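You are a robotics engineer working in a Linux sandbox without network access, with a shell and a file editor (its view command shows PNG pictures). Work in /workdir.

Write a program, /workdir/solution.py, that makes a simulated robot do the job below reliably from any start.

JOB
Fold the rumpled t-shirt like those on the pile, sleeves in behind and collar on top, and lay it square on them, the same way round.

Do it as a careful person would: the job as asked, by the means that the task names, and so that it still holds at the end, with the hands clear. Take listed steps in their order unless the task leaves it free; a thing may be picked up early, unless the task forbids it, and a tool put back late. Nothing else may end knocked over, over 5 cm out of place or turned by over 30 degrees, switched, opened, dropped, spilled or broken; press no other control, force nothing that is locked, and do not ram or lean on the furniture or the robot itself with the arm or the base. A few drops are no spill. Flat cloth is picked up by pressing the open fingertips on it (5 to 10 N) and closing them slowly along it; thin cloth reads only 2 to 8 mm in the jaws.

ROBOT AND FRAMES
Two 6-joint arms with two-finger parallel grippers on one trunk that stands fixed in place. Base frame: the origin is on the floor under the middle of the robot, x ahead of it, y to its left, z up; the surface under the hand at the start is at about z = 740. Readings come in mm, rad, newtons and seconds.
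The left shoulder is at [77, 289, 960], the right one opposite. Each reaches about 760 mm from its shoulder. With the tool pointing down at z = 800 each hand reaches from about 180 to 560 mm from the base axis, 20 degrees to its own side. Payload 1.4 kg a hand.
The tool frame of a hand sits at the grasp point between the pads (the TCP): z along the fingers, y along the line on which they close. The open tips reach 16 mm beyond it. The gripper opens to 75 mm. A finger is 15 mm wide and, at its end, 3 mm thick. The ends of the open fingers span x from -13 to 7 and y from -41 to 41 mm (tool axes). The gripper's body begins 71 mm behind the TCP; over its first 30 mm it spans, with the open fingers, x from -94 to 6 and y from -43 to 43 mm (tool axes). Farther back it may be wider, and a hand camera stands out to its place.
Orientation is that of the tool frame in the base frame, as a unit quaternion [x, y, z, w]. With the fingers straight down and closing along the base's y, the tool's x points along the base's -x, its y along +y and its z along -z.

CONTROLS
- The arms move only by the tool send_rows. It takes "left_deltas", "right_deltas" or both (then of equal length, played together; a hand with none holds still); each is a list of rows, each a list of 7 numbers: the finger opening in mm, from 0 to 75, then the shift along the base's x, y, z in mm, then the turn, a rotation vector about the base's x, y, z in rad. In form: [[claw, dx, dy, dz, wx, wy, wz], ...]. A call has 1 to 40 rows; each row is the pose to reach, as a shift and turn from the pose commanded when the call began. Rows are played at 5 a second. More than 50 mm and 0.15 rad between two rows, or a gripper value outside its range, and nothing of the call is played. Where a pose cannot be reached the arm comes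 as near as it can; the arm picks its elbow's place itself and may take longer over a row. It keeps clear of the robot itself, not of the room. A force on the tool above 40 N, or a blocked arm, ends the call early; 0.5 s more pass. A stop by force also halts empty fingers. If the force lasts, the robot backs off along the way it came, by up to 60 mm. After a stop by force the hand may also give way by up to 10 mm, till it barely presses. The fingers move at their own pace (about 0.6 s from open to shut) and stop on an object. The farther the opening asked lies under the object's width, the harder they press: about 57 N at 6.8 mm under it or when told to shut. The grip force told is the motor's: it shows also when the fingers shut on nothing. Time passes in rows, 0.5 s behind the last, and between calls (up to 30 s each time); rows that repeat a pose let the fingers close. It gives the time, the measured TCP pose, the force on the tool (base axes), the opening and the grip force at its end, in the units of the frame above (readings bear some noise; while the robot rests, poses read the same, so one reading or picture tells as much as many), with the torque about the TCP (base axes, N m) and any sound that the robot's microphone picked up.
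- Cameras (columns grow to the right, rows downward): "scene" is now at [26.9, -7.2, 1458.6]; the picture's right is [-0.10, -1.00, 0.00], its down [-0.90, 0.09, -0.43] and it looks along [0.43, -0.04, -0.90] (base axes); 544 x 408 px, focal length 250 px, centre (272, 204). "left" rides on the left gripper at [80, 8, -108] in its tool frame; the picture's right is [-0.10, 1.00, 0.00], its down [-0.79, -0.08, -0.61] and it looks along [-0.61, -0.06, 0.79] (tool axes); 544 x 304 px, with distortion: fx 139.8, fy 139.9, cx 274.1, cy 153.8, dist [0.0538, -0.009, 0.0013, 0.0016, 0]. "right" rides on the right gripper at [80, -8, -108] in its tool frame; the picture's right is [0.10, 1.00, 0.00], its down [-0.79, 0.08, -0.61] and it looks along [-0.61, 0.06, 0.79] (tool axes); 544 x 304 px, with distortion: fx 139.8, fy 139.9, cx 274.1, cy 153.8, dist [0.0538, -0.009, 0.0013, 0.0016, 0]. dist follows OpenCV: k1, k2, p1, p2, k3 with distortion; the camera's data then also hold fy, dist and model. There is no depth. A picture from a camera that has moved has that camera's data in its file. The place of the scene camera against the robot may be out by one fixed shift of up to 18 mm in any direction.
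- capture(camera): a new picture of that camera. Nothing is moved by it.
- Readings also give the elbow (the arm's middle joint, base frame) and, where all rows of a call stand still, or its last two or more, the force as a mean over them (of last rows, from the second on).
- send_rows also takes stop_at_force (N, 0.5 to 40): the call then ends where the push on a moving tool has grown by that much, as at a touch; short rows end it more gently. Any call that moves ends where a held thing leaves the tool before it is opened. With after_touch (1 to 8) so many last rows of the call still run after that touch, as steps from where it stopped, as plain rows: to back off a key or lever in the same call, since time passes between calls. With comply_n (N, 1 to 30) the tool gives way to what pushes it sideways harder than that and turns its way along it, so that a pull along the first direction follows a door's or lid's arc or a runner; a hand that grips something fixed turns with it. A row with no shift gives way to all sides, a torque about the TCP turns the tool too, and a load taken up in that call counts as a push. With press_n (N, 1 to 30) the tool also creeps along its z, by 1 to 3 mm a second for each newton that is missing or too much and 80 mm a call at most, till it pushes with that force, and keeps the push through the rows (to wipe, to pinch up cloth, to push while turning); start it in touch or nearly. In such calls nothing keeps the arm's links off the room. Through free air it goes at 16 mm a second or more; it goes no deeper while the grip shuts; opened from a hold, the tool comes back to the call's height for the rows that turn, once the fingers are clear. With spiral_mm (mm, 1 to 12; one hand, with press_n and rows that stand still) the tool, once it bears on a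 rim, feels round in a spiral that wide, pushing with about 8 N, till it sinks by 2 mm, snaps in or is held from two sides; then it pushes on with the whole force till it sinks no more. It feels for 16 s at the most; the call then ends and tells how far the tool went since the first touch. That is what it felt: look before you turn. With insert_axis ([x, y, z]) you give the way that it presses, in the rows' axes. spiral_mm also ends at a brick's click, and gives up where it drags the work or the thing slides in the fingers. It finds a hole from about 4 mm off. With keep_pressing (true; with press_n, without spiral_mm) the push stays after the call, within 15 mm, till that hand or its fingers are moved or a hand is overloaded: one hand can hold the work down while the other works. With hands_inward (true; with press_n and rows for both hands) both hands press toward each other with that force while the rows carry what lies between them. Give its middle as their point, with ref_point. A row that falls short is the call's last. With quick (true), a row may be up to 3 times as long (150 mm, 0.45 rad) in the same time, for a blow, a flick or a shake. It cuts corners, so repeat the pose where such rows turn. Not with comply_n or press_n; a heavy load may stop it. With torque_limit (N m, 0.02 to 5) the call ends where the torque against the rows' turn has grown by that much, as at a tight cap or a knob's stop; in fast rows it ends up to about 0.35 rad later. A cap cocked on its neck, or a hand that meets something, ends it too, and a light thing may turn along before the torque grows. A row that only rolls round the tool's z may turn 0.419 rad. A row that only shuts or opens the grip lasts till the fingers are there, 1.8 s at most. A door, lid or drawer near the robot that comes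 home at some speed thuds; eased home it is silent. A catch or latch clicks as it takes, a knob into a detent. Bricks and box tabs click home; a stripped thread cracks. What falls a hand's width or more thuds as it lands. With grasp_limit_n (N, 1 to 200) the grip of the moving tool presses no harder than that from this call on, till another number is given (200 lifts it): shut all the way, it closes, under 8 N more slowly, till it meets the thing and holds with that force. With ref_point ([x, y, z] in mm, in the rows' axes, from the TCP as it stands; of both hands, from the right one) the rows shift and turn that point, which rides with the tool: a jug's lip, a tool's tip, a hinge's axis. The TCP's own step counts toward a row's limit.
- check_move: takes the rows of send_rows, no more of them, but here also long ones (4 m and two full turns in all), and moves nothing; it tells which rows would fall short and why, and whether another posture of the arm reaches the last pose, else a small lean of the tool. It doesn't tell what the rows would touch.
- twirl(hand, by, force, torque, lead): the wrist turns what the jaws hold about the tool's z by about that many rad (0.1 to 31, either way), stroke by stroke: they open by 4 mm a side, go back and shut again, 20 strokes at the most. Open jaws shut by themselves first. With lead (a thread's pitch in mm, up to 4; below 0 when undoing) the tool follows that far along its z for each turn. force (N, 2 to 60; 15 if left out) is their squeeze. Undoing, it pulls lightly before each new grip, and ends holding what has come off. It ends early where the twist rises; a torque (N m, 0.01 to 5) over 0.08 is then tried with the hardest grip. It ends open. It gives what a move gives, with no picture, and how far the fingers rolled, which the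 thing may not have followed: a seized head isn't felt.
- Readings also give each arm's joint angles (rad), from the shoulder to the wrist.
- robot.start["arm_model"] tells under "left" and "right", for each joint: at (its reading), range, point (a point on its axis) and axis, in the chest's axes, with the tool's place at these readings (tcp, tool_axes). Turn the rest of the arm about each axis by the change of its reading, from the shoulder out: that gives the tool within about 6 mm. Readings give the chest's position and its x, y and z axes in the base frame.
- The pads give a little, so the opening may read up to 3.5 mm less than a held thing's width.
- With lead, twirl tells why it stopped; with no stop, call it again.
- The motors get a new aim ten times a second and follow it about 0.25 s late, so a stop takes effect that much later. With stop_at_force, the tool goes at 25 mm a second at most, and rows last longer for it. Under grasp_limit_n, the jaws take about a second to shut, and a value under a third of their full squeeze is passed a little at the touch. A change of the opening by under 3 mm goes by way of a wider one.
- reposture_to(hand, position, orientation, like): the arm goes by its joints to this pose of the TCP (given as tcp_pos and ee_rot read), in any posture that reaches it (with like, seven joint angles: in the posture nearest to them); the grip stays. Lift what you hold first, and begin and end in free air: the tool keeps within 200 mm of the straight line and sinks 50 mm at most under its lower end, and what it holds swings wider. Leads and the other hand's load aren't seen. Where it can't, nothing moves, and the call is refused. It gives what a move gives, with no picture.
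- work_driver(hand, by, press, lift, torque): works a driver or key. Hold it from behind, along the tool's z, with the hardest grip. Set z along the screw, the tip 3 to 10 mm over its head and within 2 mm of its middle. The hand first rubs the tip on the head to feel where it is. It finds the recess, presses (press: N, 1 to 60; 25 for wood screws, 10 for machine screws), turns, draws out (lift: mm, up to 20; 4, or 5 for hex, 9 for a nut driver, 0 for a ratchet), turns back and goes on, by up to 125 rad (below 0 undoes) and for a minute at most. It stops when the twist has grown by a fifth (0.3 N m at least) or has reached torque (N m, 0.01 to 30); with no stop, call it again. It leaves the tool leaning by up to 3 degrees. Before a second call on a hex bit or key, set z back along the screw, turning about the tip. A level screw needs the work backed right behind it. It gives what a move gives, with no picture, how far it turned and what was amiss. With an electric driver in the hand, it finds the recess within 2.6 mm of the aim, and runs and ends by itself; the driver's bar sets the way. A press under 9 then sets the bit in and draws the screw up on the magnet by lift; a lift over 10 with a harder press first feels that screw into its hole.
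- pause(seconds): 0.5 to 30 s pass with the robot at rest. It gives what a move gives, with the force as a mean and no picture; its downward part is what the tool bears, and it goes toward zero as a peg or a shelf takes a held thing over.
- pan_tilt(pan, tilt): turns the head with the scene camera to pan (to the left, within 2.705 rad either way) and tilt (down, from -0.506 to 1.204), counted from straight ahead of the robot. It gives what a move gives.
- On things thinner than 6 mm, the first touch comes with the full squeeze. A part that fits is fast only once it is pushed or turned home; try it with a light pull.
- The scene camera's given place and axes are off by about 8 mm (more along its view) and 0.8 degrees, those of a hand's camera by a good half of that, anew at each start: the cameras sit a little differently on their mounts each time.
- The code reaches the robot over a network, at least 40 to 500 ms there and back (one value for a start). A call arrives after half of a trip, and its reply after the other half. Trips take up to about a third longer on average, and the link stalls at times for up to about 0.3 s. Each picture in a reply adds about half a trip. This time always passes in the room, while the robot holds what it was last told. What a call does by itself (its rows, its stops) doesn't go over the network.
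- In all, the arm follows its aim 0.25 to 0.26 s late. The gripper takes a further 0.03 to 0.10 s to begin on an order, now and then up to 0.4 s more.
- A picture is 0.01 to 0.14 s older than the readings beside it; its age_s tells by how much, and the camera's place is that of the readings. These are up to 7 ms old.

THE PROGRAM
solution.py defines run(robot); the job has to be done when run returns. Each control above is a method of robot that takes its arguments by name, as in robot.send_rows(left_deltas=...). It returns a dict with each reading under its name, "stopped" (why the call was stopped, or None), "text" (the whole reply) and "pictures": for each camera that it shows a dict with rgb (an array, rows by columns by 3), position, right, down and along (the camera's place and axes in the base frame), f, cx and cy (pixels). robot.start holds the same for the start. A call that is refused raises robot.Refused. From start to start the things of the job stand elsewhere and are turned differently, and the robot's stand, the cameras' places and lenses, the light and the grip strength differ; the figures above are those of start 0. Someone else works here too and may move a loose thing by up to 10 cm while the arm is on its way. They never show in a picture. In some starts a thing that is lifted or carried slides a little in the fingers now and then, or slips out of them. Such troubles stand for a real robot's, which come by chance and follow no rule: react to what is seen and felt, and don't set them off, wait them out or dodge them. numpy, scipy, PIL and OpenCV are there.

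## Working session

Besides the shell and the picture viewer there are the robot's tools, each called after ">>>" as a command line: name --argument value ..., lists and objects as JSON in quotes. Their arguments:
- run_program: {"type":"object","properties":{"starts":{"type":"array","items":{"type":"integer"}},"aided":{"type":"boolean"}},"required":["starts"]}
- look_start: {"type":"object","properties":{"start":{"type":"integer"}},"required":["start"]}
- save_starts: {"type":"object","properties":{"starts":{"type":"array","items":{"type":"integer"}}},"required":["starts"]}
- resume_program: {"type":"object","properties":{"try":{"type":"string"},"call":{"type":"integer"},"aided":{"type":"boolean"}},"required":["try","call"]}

Start 0 reads:
time_s: 0.0
left_tcp_pos: [317.2, 103.4, 963.5]
left_ee_rot: [0.006, 1.0, -0.006, 0.001]
left_ft_force: [-0.5, -0.1, -0.2]
left_moment: [0.02, -0.03, -0.02]
left_opening: 75.0
left_gripper_force: 0.0
left_joint angles: [0.574, 0.33, 0.0, 1.504, 1.299, 1.562, 0.564]
left_elbow: [148.9, 241.8, 1209.8]
right_tcp_pos: [307.9, -128.8, 987.9]
right_ee_rot: [-0.004, 1.0, 0.004, 0.001]
right_ft_force: [0.2, -0.2, 0.7]
right_moment: [0.02, 0.01, -0.01]
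right_opening: 75.0
right_gripper_force: 0.0
right_joint angles: [0.529, 0.25, 0.0, 1.513, 1.374, 1.564, 0.518]
right_elbow: [134.0, -257.0, 1216.0]
chest position: [-0.0, 0.0, 960.0]
chest axes: [[1.0, -0.0002, 0.0], [0.0002, 1.0, 0.0], [0.0, 0.0, 1.0]]
head pan, tilt: [-0.099, 1.129]
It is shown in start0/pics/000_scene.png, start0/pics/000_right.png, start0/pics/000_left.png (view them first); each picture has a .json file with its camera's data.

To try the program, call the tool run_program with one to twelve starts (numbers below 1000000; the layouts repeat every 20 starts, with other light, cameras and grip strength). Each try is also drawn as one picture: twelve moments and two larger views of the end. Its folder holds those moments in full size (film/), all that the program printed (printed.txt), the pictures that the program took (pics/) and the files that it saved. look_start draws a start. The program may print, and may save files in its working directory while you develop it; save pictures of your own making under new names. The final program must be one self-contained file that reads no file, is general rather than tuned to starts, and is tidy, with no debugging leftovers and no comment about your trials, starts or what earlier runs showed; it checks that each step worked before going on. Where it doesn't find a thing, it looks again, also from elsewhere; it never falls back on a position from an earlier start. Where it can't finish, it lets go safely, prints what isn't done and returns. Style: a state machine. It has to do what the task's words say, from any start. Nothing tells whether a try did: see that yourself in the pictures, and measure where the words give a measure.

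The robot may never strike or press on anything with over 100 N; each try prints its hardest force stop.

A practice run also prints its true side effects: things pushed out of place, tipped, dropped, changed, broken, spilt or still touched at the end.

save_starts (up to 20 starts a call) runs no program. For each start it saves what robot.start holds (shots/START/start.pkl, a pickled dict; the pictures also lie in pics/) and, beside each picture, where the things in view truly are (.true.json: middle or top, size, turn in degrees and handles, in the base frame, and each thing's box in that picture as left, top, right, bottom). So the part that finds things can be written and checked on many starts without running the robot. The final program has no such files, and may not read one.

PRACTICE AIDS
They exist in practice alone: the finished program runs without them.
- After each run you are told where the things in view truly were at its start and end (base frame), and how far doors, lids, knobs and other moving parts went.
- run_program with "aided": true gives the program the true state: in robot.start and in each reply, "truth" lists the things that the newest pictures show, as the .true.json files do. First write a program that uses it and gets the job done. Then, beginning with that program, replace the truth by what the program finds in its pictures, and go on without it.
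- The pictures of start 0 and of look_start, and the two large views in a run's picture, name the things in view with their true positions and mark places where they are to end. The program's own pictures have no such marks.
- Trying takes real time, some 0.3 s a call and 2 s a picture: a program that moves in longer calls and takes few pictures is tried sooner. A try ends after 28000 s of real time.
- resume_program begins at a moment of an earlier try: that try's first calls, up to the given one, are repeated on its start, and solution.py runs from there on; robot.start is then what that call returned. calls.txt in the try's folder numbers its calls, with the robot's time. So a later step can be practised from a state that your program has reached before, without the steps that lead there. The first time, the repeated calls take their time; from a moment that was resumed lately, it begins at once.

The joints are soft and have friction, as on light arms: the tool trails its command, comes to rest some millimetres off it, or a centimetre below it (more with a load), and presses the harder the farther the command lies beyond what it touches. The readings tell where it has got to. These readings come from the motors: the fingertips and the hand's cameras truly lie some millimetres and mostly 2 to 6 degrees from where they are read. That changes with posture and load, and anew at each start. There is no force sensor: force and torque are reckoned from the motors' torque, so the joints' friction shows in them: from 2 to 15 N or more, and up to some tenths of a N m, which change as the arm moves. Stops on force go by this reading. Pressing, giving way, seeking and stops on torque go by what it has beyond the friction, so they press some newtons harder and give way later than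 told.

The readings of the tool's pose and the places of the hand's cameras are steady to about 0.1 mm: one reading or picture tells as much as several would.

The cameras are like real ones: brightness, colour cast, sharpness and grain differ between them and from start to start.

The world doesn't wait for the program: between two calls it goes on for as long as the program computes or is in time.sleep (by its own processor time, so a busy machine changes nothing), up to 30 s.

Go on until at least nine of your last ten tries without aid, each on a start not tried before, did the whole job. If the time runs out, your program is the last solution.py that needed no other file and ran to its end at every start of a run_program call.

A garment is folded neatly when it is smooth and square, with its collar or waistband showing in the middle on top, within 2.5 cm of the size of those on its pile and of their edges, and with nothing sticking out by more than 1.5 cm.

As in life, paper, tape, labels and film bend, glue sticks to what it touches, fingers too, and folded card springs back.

```bash
cd /workdir && ls -laR . | head -50 && cat start0/pics/*.json; nproc; free -g; python3 -V; pip list 2>/dev/null
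```

```text
.:
total 16
drwxr-xr-x  4 agent agent 4096 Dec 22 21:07 .
drwxr-xr-x 22 root  root  4096 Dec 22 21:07 ..
drwxr-xr-x  2 agent agent 4096 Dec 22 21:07 pics
drwxr-xr-x  3 agent agent 4096 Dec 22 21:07 start0

./pics:
total 8
drwxr-xr-x 2 agent agent 4096 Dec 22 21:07 .
drwxr-xr-x 4 agent agent 4096 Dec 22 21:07 ..

./start0:
total 12
drwxr-xr-x 3 agent agent 4096 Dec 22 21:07 .
drwxr-xr-x 4 agent agent 4096 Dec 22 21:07 ..
drwxr-xr-x 2 agent agent 4096 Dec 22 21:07 pics

./start0/pics:
total 692
drwxr-xr-x 2 agent agent   4096 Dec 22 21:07 .
drwxr-xr-x 3 agent agent   4096 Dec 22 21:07 ..
-rw-r--r-- 1 agent agent    274 Jan  1  1970 000_left.json
-rw-r--r-- 1 agent agent 187916 Jan  1  1970 000_left.png
-rw-r--r-- 1 agent agent    273 Jan  1  1970 000_right.json
-rw-r--r-- 1 agent agent 189168 Jan  1  1970 000_right.png
-rw-r--r-- 1 agent agent    194 Jan  1  1970 000_scene.json
-rw-r--r-- 1 agent agent 303752 Jan  1  1970 000_scene.png
{"position": [237.4, 113.2, 1070.8], "right": [0.1075, 0.9941, -0.0124], "down": [0.7848, -0.0773, 0.615], "along": [0.6104, -0.0758, -0.7885], "f": 139.8, "cx": 274.1, "cy": 153.8, "fy": 139.9, "dist": [0.0538, -0.009, 0.0013, 0.0016, 0], "model": "radial", "age_s": 0.094}{"position": [228.3, -138.8, 1094.5], "right": [-0.1081, 0.9941, 0.0091], "down": [0.7854, 0.0798, 0.6137], "along": [0.6094, 0.0735, -0.7895], "f": 139.8, "cx": 274.1, "cy": 153.8, "fy": 139.9, "dist": [0.0538, -0.009, 0.0013, 0.0016, 0], "model": "radial", "age_s": 0.09}{"position": [26.9, -7.2, 1458.6], "right": [-0.0988, -0.9951, 0.0], "down": [-0.8995, 0.0894, -0.4276], "along": [0.4255, -0.0423, -0.904], "f": 249.5, "cx": 272.0, "cy": 204.0, "age_s": 0.078}2
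               total        used        free      shared  buff/cache   available
Mem:               3           0           3           0           0           3
Swap:              0           0           0
Python 3.13.15
```

View /workdir/start0/pics/000_scene.png

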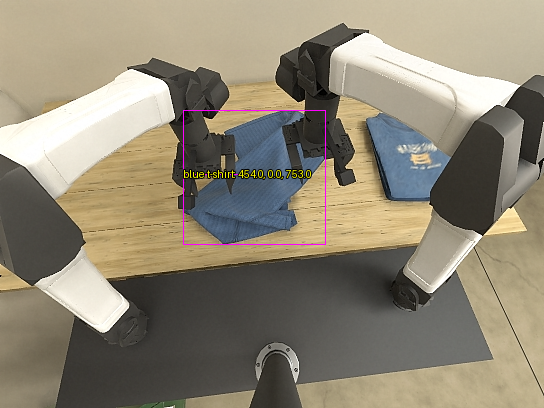

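View /workdir/start0/pics/000_right.png

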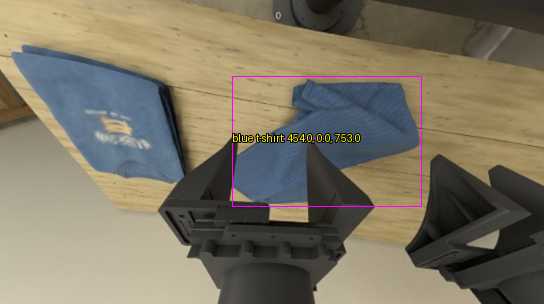

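View /workdir/start0/pics/000_left.png

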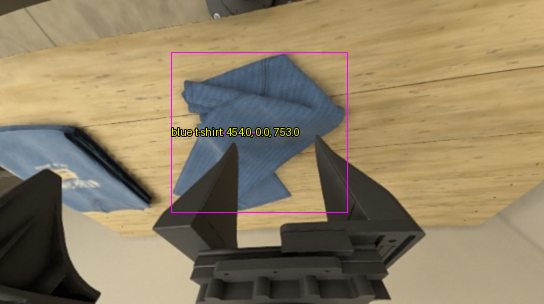

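>>> save_starts --starts '[0,1,2,3,4,5,6,7,8,9,10,11,12,13,14,15,16,17,18,19]'

```text
shots/0: start.pkl, pics/000_scene.true.json, pics/000_right.true.json, pics/000_left.true.json
shots/1: start.pkl, pics/000_scene.true.json, pics/000_right.true.json, pics/000_left.true.json
shots/2: start.pkl, pics/000_scene.true.json, pics/000_right.true.json, pics/000_left.true.json
shots/3: start.pkl, pics/000_scene.true.json, pics/000_right.true.json, pics/000_left.true.json
shots/4: start.pkl, pics/000_scene.true.json, pics/000_right.true.json, pics/000_left.true.json
shots/5: start.pkl, pics/000_scene.true.json, pics/000_right.true.json, pics/000_left.true.json
shots/6: start.pkl, pics/000_scene.true.json, pics/000_right.true.json, pics/000_left.true.json
shots/7: start.pkl, pics/000_scene.true.json, pics/000_right.true.json, pics/000_left.true.json
shots/8: start.pkl, pics/000_scene.true.json, pics/000_right.true.json, pics/000_left.true.json
shots/9: start.pkl, pics/000_scene.true.json, pics/000_right.true.json, pics/000_left.true.json
shots/10: start.pkl, pics/000_scene.true.json, pics/000_right.true.json, pics/000_left.true.json
shots/11: start.pkl, pics/000_scene.true.json, pics/000_right.true.json, pics/000_left.true.json
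shots/12: start.pkl, pics/000_scene.true.json, pics/000_right.true.json, pics/000_left.true.json
shots/13: start.pkl, pics/000_scene.true.json, pics/000_right.true.json, pics/000_left.true.json
shots/14: start.pkl, pics/000_scene.true.json, pics/000_right.true.json, pics/000_left.true.json
shots/15: start.pkl, pics/000_scene.true.json, pics/000_right.true.json, pics/000_left.true.json
shots/16: start.pkl, pics/000_scene.true.json, pics/000_right.true.json, pics/000_left.true.json
shots/17: start.pkl, pics/000_scene.true.json, pics/000_right.true.json, pics/000_left.true.json
shots/18: start.pkl, pics/000_scene.true.json, pics/000_right.true.json, pics/000_left.true.json
shots/19: start.pkl, pics/000_scene.true.json, pics/000_right.true.json, pics/000_left.true.json
```

>>> look_start --start 0

```text
time_s: 0.0
left_tcp_pos: [317.2, 103.4, 963.5]
left_ee_rot: [0.006, 1.0, -0.006, 0.001]
left_ft_force: [-0.5, -0.1, -0.2]
left_moment: [0.02, -0.03, -0.02]
left_opening: 75.0
left_gripper_force: 0.0
left_joint angles: [0.574, 0.33, 0.0, 1.504, 1.299, 1.562, 0.564]
left_elbow: [148.9, 241.8, 1209.8]
right_tcp_pos: [307.9, -128.8, 987.9]
right_ee_rot: [-0.004, 1.0, 0.004, 0.001]
right_ft_force: [0.2, -0.2, 0.7]
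right_moment: [0.02, 0.01, -0.01]
right_opening: 75.0
right_gripper_force: 0.0
right_joint angles: [0.529, 0.25, 0.0, 1.513, 1.374, 1.564, 0.518]
right_elbow: [134.0, -257.0, 1216.0]
chest position: [-0.0, 0.0, 960.0]
chest axes: [[1.0, -0.0002, 0.0], [0.0002, 1.0, 0.0], [0.0, 0.0, 1.0]]
head pan, tilt: [-0.099, 1.129]
pictures: runs/002_start0/pics/000_scene.png, runs/002_start0/pics/000_right.png, runs/002_start0/pics/000_left.png
```

```bash
cd /workdir && ls shots/0/pics runs/*; for i in $(seq 0 19); do cat shots/$i/pics/000_scene.true.json; echo; done; python3 -c "
import pickle,pprint
d=pickle.load(open('shots/0/start.pkl','rb'))
for k,v in d.items():
    if k=='pictures':
        for c,p in v.items(): print(c,{a:(b if a!='rgb' else b.shape) for a,b in p.items()})
    else: print(k,v)
"; python3 -c "
import numpy,scipy,cv2,PIL;print(numpy.__version__,scipy.__version__,cv2.__version__,PIL.__version__)
import pkgutil; print([m.name for m in pkgutil.iter_modules() if 'site-packages' in str(m.module_finder)])"; which gcc g++ cc clang tcc; lscpu | head -40
```

```text
runs/002_start0:
pics

shots/0/pics:
000_left.json
000_left.png
000_left.true.json
000_right.json
000_right.png
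000_right.true.json
000_scene.json
000_scene.png
000_scene.true.json
{"time_s": 0.0, "things": [{"name": "blue t-shirt", "centre": [454.0, 0.0, 753.0], "corners": [[756.0, -97.0, 745.0], [379.0, 242.0, 758.0], [276.0, -77.0, 751.0], [616.0, -321.0, 742.0]], "top_z": 791.0, "own_corners": [[685.0, 111.0, 742.0], [616.0, -321.0, 742.0], [287.0, -79.0, 741.0], [340.0, -78.0, 751.0]], "lies_open": 0.46, "neck": [347.0, 169.0, 747.0], "box": [183, 110, 325, 244]}]}
{"time_s": 0.0, "things": [{"name": "blue t-shirt", "centre": [454.0, 5.0, 753.0], "corners": [[759.0, -81.0, 745.0], [370.0, 244.0, 758.0], [279.0, -78.0, 751.0], [627.0, -310.0, 742.0]], "top_z": 791.0, "own_corners": [[681.0, 125.0, 742.0], [627.0, -310.0, 742.0], [290.0, -80.0, 741.0], [342.0, -77.0, 751.0]], "lies_open": 0.46, "neck": [340.0, 170.0, 747.0], "box": [176, 103, 324, 250]}]}
{"time_s": 0.0, "things": [{"name": "blue t-shirt", "centre": [424.0, 10.0, 753.0], "corners": [[731.0, -71.0, 745.0], [336.0, 248.0, 758.0], [250.0, -76.0, 751.0], [603.0, -302.0, 742.0]], "top_z": 791.0, "own_corners": [[649.0, 134.0, 742.0], [603.0, -302.0, 742.0], [262.0, -78.0, 741.0], [314.0, -74.0, 751.0]], "lies_open": 0.46, "neck": [308.0, 173.0, 747.0], "box": [153, 94, 315, 249]}]}
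{"time_s": 0.0, "things": [{"name": "blue t-shirt", "centre": [385.0, 79.0, 753.0], "corners": [[669.0, -63.0, 745.0], [347.0, 330.0, 758.0], [197.0, 30.0, 751.0], [496.0, -263.0, 742.0]], "top_z": 791.0, "own_corners": [[630.0, 154.0, 742.0], [496.0, -263.0, 742.0], [208.0, 26.0, 741.0], [260.0, 20.0, 751.0]], "lies_open": 0.46, "neck": [304.0, 262.0, 747.0], "box": [159, 106, 347, 248]}, {"name": "folded blue t-shirt", "centre": [393.0, -491.0, 769.0], "size": [286.0, 372.0, 20.0], "yaw": -93.0, "tilt": 0, "foot_top_z": [760.0, 779.0], "box": [401, 132, 507, 249]}]}
{"time_s": 0.0, "things": [{"name": "blue t-shirt", "centre": [421.0, 9.0, 753.0], "corners": [[722.0, -92.0, 745.0], [348.0, 251.0, 758.0], [242.0, -66.0, 751.0], [579.0, -314.0, 742.0]], "top_z": 791.0, "own_corners": [[653.0, 118.0, 742.0], [579.0, -314.0, 742.0], [253.0, -68.0, 741.0], [305.0, -68.0, 751.0]], "lies_open": 0.46, "neck": [315.0, 179.0, 747.0], "box": [196, 124, 319, 239]}]}
{"time_s": 0.0, "things": [{"name": "blue t-shirt", "centre": [402.0, 6.0, 753.0], "corners": [[705.0, -91.0, 745.0], [327.0, 248.0, 758.0], [224.0, -71.0, 751.0], [564.0, -315.0, 742.0]], "top_z": 791.0, "own_corners": [[633.0, 118.0, 742.0], [564.0, -315.0, 742.0], [235.0, -73.0, 741.0], [288.0, -72.0, 751.0]], "lies_open": 0.46, "neck": [294.0, 175.0, 747.0], "box": [206, 126, 358, 241]}, {"name": "folded blue t-shirt", "centre": [463.0, -537.0, 769.0], "size": [286.0, 372.0, 20.0], "yaw": -76.0, "tilt": 0, "foot_top_z": [760.0, 779.0], "box": [385, 135, 469, 227]}, {"name": "folded blue t-shirt", "centre": [468.0, -541.0, 749.0], "size": [286.0, 372.0, 20.0], "yaw": -78.0, "tilt": 0, "foot_top_z": [736.0, 762.0], "box": [388, 181, 446, 229]}]}
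{"time_s": 0.0, "things": [{"name": "blue t-shirt", "centre": [374.0, 7.0, 753.0], "corners": [[677.0, -89.0, 745.0], [298.0, 249.0, 758.0], [196.0, -71.0, 751.0], [537.0, -314.0, 742.0]], "top_z": 791.0, "own_corners": [[605.0, 119.0, 742.0], [537.0, -314.0, 742.0], [207.0, -73.0, 741.0], [260.0, -71.0, 751.0]], "lies_open": 0.46, "neck": [266.0, 175.0, 747.0], "box": [189, 105, 362, 236]}, {"name": "folded blue t-shirt", "centre": [422.0, -524.0, 769.0], "size": [286.0, 372.0, 20.0], "yaw": -87.0, "tilt": 0, "foot_top_z": [760.0, 779.0], "box": [386, 118, 468, 218]}, {"name": "folded blue t-shirt", "centre": [427.0, -530.0, 749.0], "size": [286.0, 372.0, 20.0], "yaw": -90.0, "tilt": 0, "foot_top_z": [736.0, 762.0], "box": [389, 153, 495, 221]}]}
{"time_s": 0.0, "things": [{"name": "blue t-shirt", "centre": [475.0, 52.0, 753.0], "corners": [[773.0, -58.0, 745.0], [410.0, 296.0, 758.0], [294.0, -18.0, 751.0], [624.0, -276.0, 742.0]], "top_z": 791.0, "own_corners": [[710.0, 153.0, 742.0], [624.0, -276.0, 742.0], [305.0, -21.0, 741.0], [357.0, -22.0, 751.0]], "lies_open": 0.45, "neck": [374.0, 224.0, 747.0], "box": [210, 129, 334, 224]}]}
{"time_s": 0.0, "things": [{"name": "blue t-shirt", "centre": [445.0, 0.0, 753.0], "corners": [[745.0, -107.0, 745.0], [378.0, 244.0, 758.0], [265.0, -71.0, 751.0], [597.0, -326.0, 742.0]], "top_z": 791.0, "own_corners": [[680.0, 104.0, 742.0], [597.0, -326.0, 742.0], [276.0, -74.0, 741.0], [328.0, -74.0, 751.0]], "lies_open": 0.45, "neck": [343.0, 172.0, 747.0], "box": [172, 117, 307, 235]}]}
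{"time_s": 0.0, "things": [{"name": "blue t-shirt", "centre": [395.0, 51.0, 753.0], "corners": [[698.0, -46.0, 745.0], [320.0, 293.0, 758.0], [217.0, -26.0, 751.0], [557.0, -270.0, 742.0]], "top_z": 791.0, "own_corners": [[626.0, 163.0, 742.0], [557.0, -270.0, 742.0], [228.0, -28.0, 741.0], [281.0, -27.0, 751.0]], "lies_open": 0.46, "neck": [287.0, 220.0, 747.0], "box": [205, 118, 359, 222]}]}
{"time_s": 0.0, "things": [{"name": "blue t-shirt", "centre": [377.0, 112.0, 753.0], "corners": [[687.0, 45.0, 745.0], [278.0, 345.0, 758.0], [207.0, 17.0, 751.0], [569.0, -192.0, 742.0]], "top_z": 791.0, "own_corners": [[596.0, 245.0, 742.0], [569.0, -192.0, 742.0], [218.0, 16.0, 741.0], [270.0, 23.0, 751.0]], "lies_open": 0.45, "neck": [253.0, 269.0, 747.0], "box": [181, 124, 328, 235]}, {"name": "folded blue t-shirt", "centre": [419.0, -412.0, 769.0], "size": [286.0, 372.0, 20.0], "yaw": -96.0, "tilt": 0, "foot_top_z": [760.0, 779.0], "box": [352, 147, 401, 229]}]}
{"time_s": 0.0, "things": [{"name": "blue t-shirt", "centre": [431.0, 34.0, 753.0], "corners": [[718.0, -101.0, 745.0], [388.0, 284.0, 758.0], [244.0, -19.0, 751.0], [550.0, -306.0, 742.0]], "top_z": 791.0, "own_corners": [[674.0, 115.0, 742.0], [550.0, -306.0, 742.0], [255.0, -23.0, 741.0], [307.0, -28.0, 751.0]], "lies_open": 0.46, "neck": [346.0, 215.0, 747.0], "box": [176, 112, 367, 241]}, {"name": "folded blue t-shirt", "centre": [467.0, -554.0, 769.0], "size": [286.0, 372.0, 20.0], "yaw": -89.0, "tilt": 0, "foot_top_z": [760.0, 779.0], "box": [403, 128, 506, 229]}, {"name": "folded blue t-shirt", "centre": [473.0, -562.0, 749.0], "size": [286.0, 372.0, 20.0], "yaw": -92.0, "tilt": 0, "foot_top_z": [736.0, 762.0], "box": [405, 161, 478, 234]}]}
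{"time_s": 0.0, "things": [{"name": "blue t-shirt", "centre": [459.0, 47.0, 753.0], "corners": [[756.0, -66.0, 745.0], [397.0, 292.0, 758.0], [277.0, -21.0, 751.0], [605.0, -282.0, 742.0]], "top_z": 791.0, "own_corners": [[696.0, 146.0, 742.0], [605.0, -282.0, 742.0], [288.0, -23.0, 741.0], [341.0, -25.0, 751.0]], "lies_open": 0.46, "neck": [360.0, 221.0, 747.0], "box": [179, 139, 319, 247]}]}
{"time_s": 0.0, "things": [{"name": "blue t-shirt", "centre": [364.0, 24.0, 753.0], "corners": [[662.0, -84.0, 745.0], [297.0, 269.0, 758.0], [183.0, -47.0, 751.0], [514.0, -303.0, 742.0]], "top_z": 791.0, "own_corners": [[599.0, 127.0, 742.0], [514.0, -303.0, 742.0], [194.0, -49.0, 741.0], [246.0, -50.0, 751.0]], "lies_open": 0.46, "neck": [262.0, 197.0, 747.0], "box": [208, 135, 346, 242]}]}
{"time_s": 0.0, "things": [{"name": "blue t-shirt", "centre": [411.0, 14.0, 753.0], "corners": [[703.0, -109.0, 745.0], [357.0, 261.0, 758.0], [226.0, -47.0, 751.0], [544.0, -320.0, 742.0]], "top_z": 791.0, "own_corners": [[651.0, 105.0, 742.0], [544.0, -320.0, 742.0], [237.0, -50.0, 741.0], [290.0, -54.0, 751.0]], "lies_open": 0.46, "neck": [318.0, 191.0, 747.0], "box": [213, 129, 349, 233]}]}
{"time_s": 0.0, "things": [{"name": "blue t-shirt", "centre": [364.0, -59.0, 753.0], "corners": [[661.0, -172.0, 745.0], [302.0, 186.0, 758.0], [182.0, -127.0, 751.0], [510.0, -388.0, 742.0]], "top_z": 791.0, "own_corners": [[601.0, 40.0, 742.0], [510.0, -388.0, 742.0], [193.0, -129.0, 741.0], [246.0, -131.0, 751.0]], "lies_open": 0.46, "neck": [265.0, 115.0, 747.0], "box": [170, 106, 296, 244]}, {"name": "folded blue t-shirt", "centre": [404.0, -613.0, 769.0], "size": [286.0, 372.0, 20.0], "yaw": -95.0, "tilt": 0, "foot_top_z": [760.0, 779.0], "box": [324, 77, 392, 161]}, {"name": "folded blue t-shirt",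 "centre": [408.0, -628.0, 749.0], "size": [286.0, 372.0, 20.0], "yaw": -97.0, "tilt": 0, "foot_top_z": [736.0, 762.0], "box": [323, 117, 372, 164]}]}
{"time_s": 0.0, "things": [{"name": "blue t-shirt", "centre": [448.0, 31.0, 753.0], "corners": [[756.0, -45.0, 745.0], [356.0, 267.0, 758.0], [275.0, -58.0, 751.0], [631.0, -278.0, 742.0]], "top_z": 791.0, "own_corners": [[671.0, 158.0, 742.0], [631.0, -278.0, 742.0], [286.0, -59.0, 741.0], [339.0, -54.0, 751.0]], "lies_open": 0.46, "neck": [329.0, 192.0, 747.0], "box": [170, 106, 287, 230]}]}
{"time_s": 0.0, "things": [{"name": "blue t-shirt", "centre": [453.0, 25.0, 753.0], "corners": [[739.0, -114.0, 745.0], [413.0, 275.0, 758.0], [266.0, -27.0, 751.0], [569.0, -316.0, 742.0]], "top_z": 791.0, "own_corners": [[698.0, 103.0, 742.0], [569.0, -316.0, 742.0], [277.0, -30.0, 741.0], [329.0, -37.0, 751.0]], "lies_open": 0.46, "neck": [370.0, 207.0, 747.0], "box": [174, 148, 321, 262]}]}
{"time_s": 0.0, "things": [{"name": "blue t-shirt", "centre": [441.0, 12.0, 753.0], "corners": [[739.0, -98.0, 745.0], [375.0, 256.0, 758.0], [260.0, -59.0, 751.0], [590.0, -316.0, 742.0]], "top_z": 791.0, "own_corners": [[676.0, 114.0, 742.0], [590.0, -316.0, 742.0], [271.0, -61.0, 741.0], [323.0, -62.0, 751.0]], "lies_open": 0.46, "neck": [340.0, 184.0, 747.0], "box": [208, 123, 348, 227]}]}
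{"time_s": 0.0, "things": [{"name": "blue t-shirt", "centre": [400.0, 9.0, 753.0], "corners": [[700.0, -94.0, 745.0], [330.0, 253.0, 758.0], [220.0, -64.0, 751.0], [556.0, -315.0, 742.0]], "top_z": 791.0, "own_corners": [[633.0, 116.0, 742.0], [556.0, -315.0, 742.0], [231.0, -67.0, 741.0], [284.0, -66.0, 751.0]], "lies_open": 0.46, "neck": [295.0, 180.0, 747.0], "box": [203, 119, 349, 238]}]}
stopped None
text time_s: 0.0
left_tcp_pos: [317.2, 103.4, 963.5]
left_ee_rot: [0.006, 1.0, -0.006, 0.001]
left_ft_force: [-0.5, -0.1, -0.2]
left_moment: [0.02, -0.03, -0.02]
left_opening: 75.0
left_gripper_force: 0.0
left_joint angles: [0.574, 0.33, 0.0, 1.504, 1.299, 1.562, 0.564]
left_elbow: [148.9, 241.8, 1209.8]
right_tcp_pos: [307.9, -128.8, 987.9]
right_ee_rot: [-0.004, 1.0, 0.004, 0.001]
right_ft_force: [0.2, -0.2, 0.7]
right_moment: [0.02, 0.01, -0.01]
right_opening: 75.0
right_gripper_force: 0.0
right_joint angles: [0.529, 0.25, 0.0, 1.513, 1.374, 1.564, 0.518]
right_elbow: [134.0, -257.0, 1216.0]
chest position: [-0.0, 0.0, 960.0]
chest axes: [[1.0, -0.0002, 0.0], [0.0002, 1.0, 0.0], [0.0, 0.0, 1.0]]
head pan, tilt: [-0.099, 1.129]
time_s 0.0
left_tcp_pos [317.2, 103.4, 963.5]
left_ee_rot [0.006, 1.0, -0.006, 0.001]
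left_ft_force [-0.5, -0.1, -0.2]
left_moment [0.02, -0.03, -0.02]
left_opening 75.0
left_gripper_force 0.0
left_joint angles [0.574, 0.33, 0.0, 1.504, 1.299, 1.562, 0.564]
left_elbow [148.9, 241.8, 1209.8]
right_tcp_pos [307.9, -128.8, 987.9]
right_ee_rot [-0.004, 1.0, 0.004, 0.001]
right_ft_force [0.2, -0.2, 0.7]
right_moment [0.02, 0.01, -0.01]
right_opening 75.0
right_gripper_force 0.0
right_joint angles [0.529, 0.25, 0.0, 1.513, 1.374, 1.564, 0.518]
right_elbow [134.0, -257.0, 1216.0]
chest position [-0.0, 0.0, 960.0]
chest axes [[1.0, -0.0002, 0.0], [0.0002, 1.0, 0.0], [0.0, 0.0, 1.0]]
head pan, tilt [-0.099, 1.129]
scene {'position': array([  26.9,   -7.2, 1458.6]), 'right': array([-0.0988, -0.9951,  0.    ]), 'down': array([-0.8995,  0.0894, -0.4276]), 'along': array([ 0.4255, -0.0423, -0.904 ]), 'f': 249.5, 'cx': 272.0, 'cy': 204.0, 'age_s': 0.078, 'rgb': (408, 544, 3)}
right {'position': array([ 228.3, -138.8, 1094.5]), 'right': array([-0.1081,  0.9941,  0.0091]), 'down': array([0.7854, 0.0798, 0.6137]), 'along': array([ 0.6094,  0.0735, -0.7895]), 'f': 139.8, 'cx': 274.1, 'cy': 153.8, 'fy': 139.9, 'dist': array([ 0.0538, -0.009 ,  0.0013,  0.0016,  0.    ]), 'model': 'radial', 'age_s': 0.09, 'rgb': (304, 544, 3)}
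left {'position': array([ 237.4,  113.2, 1070.8]), 'right': array([ 0.1075,  0.9941, -0.0124]), 'down': array([ 0.7848, -0.0773,  0.615 ]), 'along': array([ 0.6104, -0.0758, -0.7885]), 'f': 139.8, 'cx': 274.1, 'cy': 153.8, 'fy': 139.9, 'dist': array([ 0.0538, -0.009 ,  0.0013,  0.0016,  0.    ]), 'model': 'radial', 'age_s': 0.094, 'rgb': (304, 544, 3)}
arm_model {'left': {'at': [0.57491, 0.33074, 0.0, 1.50378, 1.29835, 1.56172, 0.56374], 'range': [[-2.58309, 3.01942], [-1.53589, 2.05949], [0.0, 0.0], [0.03491, 3.05433], [-1.53589, 1.53589], [0.03491, 3.10669], [-2.05949, 2.05949]], 'point': [[60.0, 300.0, -40.9], [76.8, 289.1, 0.0], [76.8, 289.1, 0.0], [148.7, 242.5, 249.7], [360.3, 105.4, 243.8], [394.0, 83.6, 170.1], [361.0, 104.6, 134.5]], 'axis': [[0.0, 0.0, -1.0], [0.5438, 0.8392, 0.0], [0.0, 0.0, 0.0], [0.5438, 0.8392, 0.0], [0.5438, 0.8392, 0.0], [0.8392, -0.5438, 0.0087], [-0.0024, 0.0123, 0.9999]], 'slides': [False, False, False, False, False, False, False], 'tcp': [317.3, 103.5, 3.4], 'tool_axes': [[-0.9999, 0.0113, -0.0025], [0.0113, 0.9999, -0.0123], [0.0024, -0.0123, -0.9999]]}, 'right': {'at': [0.52796, 0.24993, 0.0, 1.51268, 1.37288, 1.56329, 0.51854], 'range': [[-2.58309, 3.01942], [-1.53589, 2.05949], [0.0, 0.0], [0.03491, 3.05433], [-1.53589, 1.53589], [0.03491, 3.10669], [-2.05949, 2.05949]], 'point': [[60.0, -300.0, -40.9], [77.3, -289.9, 0.0], [77.3, -289.9, 0.0], [133.7, -257.0, 255.8], [351.3, -130.1, 268.0], [385.8, -110.0, 194.2], [351.8, -129.5, 158.7]], 'axis': [[0.0, 0.0, 1.0], [-0.5038, 0.8638, 0.0], [0.0, 0.0, 0.0], [-0.5038, 0.8638, 0.0], [-0.5038, 0.8638, 0.0], [-0.8638, -0.5038, -0.0062], [0.0015, 0.0096, -1.0]], 'slides': [False, False, False, False, False, False, False], 'tcp': [308.0, -128.7, 27.6], 'tool_axes': [[-1.0, -0.0095, -0.0016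], [-0.0095, 0.9999, 0.0096], [0.0015, 0.0096, -1.0]]}}
2.3.5 1.16.1 4.12.0 12.3.0
['OpenGL', 'PIL', 'absl', 'etils', 'fsspec', 'glfw', 'importlib_resources', 'mujoco', 'numpy', 'scipy', 'typing_extensions', 'zipp']which: no gcc in (/usr/local/sbin:/usr/local/bin:/usr/sbin:/usr/bin:/sbin:/bin)
which: no g++ in (/usr/local/sbin:/usr/local/bin:/usr/sbin:/usr/bin:/sbin:/bin)
which: no cc in (/usr/local/sbin:/usr/local/bin:/usr/sbin:/usr/bin:/sbin:/bin)
which: no clang in (/usr/local/sbin:/usr/local/bin:/usr/sbin:/usr/bin:/sbin:/bin)
which: no tcc in (/usr/local/sbin:/usr/local/bin:/usr/sbin:/usr/bin:/sbin:/bin)
bash: lscpu: command not found
```

```bash
cd /workdir && mkdir -p dev view && python3 -c "
from PIL import Image
for k in range(0,20,12):
    ims=[Image.open(f'shots/{i}/pics/000_scene.png') for i in range(k,min(20,k+12))]
    W=Image.new('RGB',(544*3,408*((len(ims)+2)//3)))
    for j,im in enumerate(ims): W.paste(im,(544*(j%3),408*(j//3)))
    W.save(f'view/all{k}.png')
"
```

```text
(no output)
```

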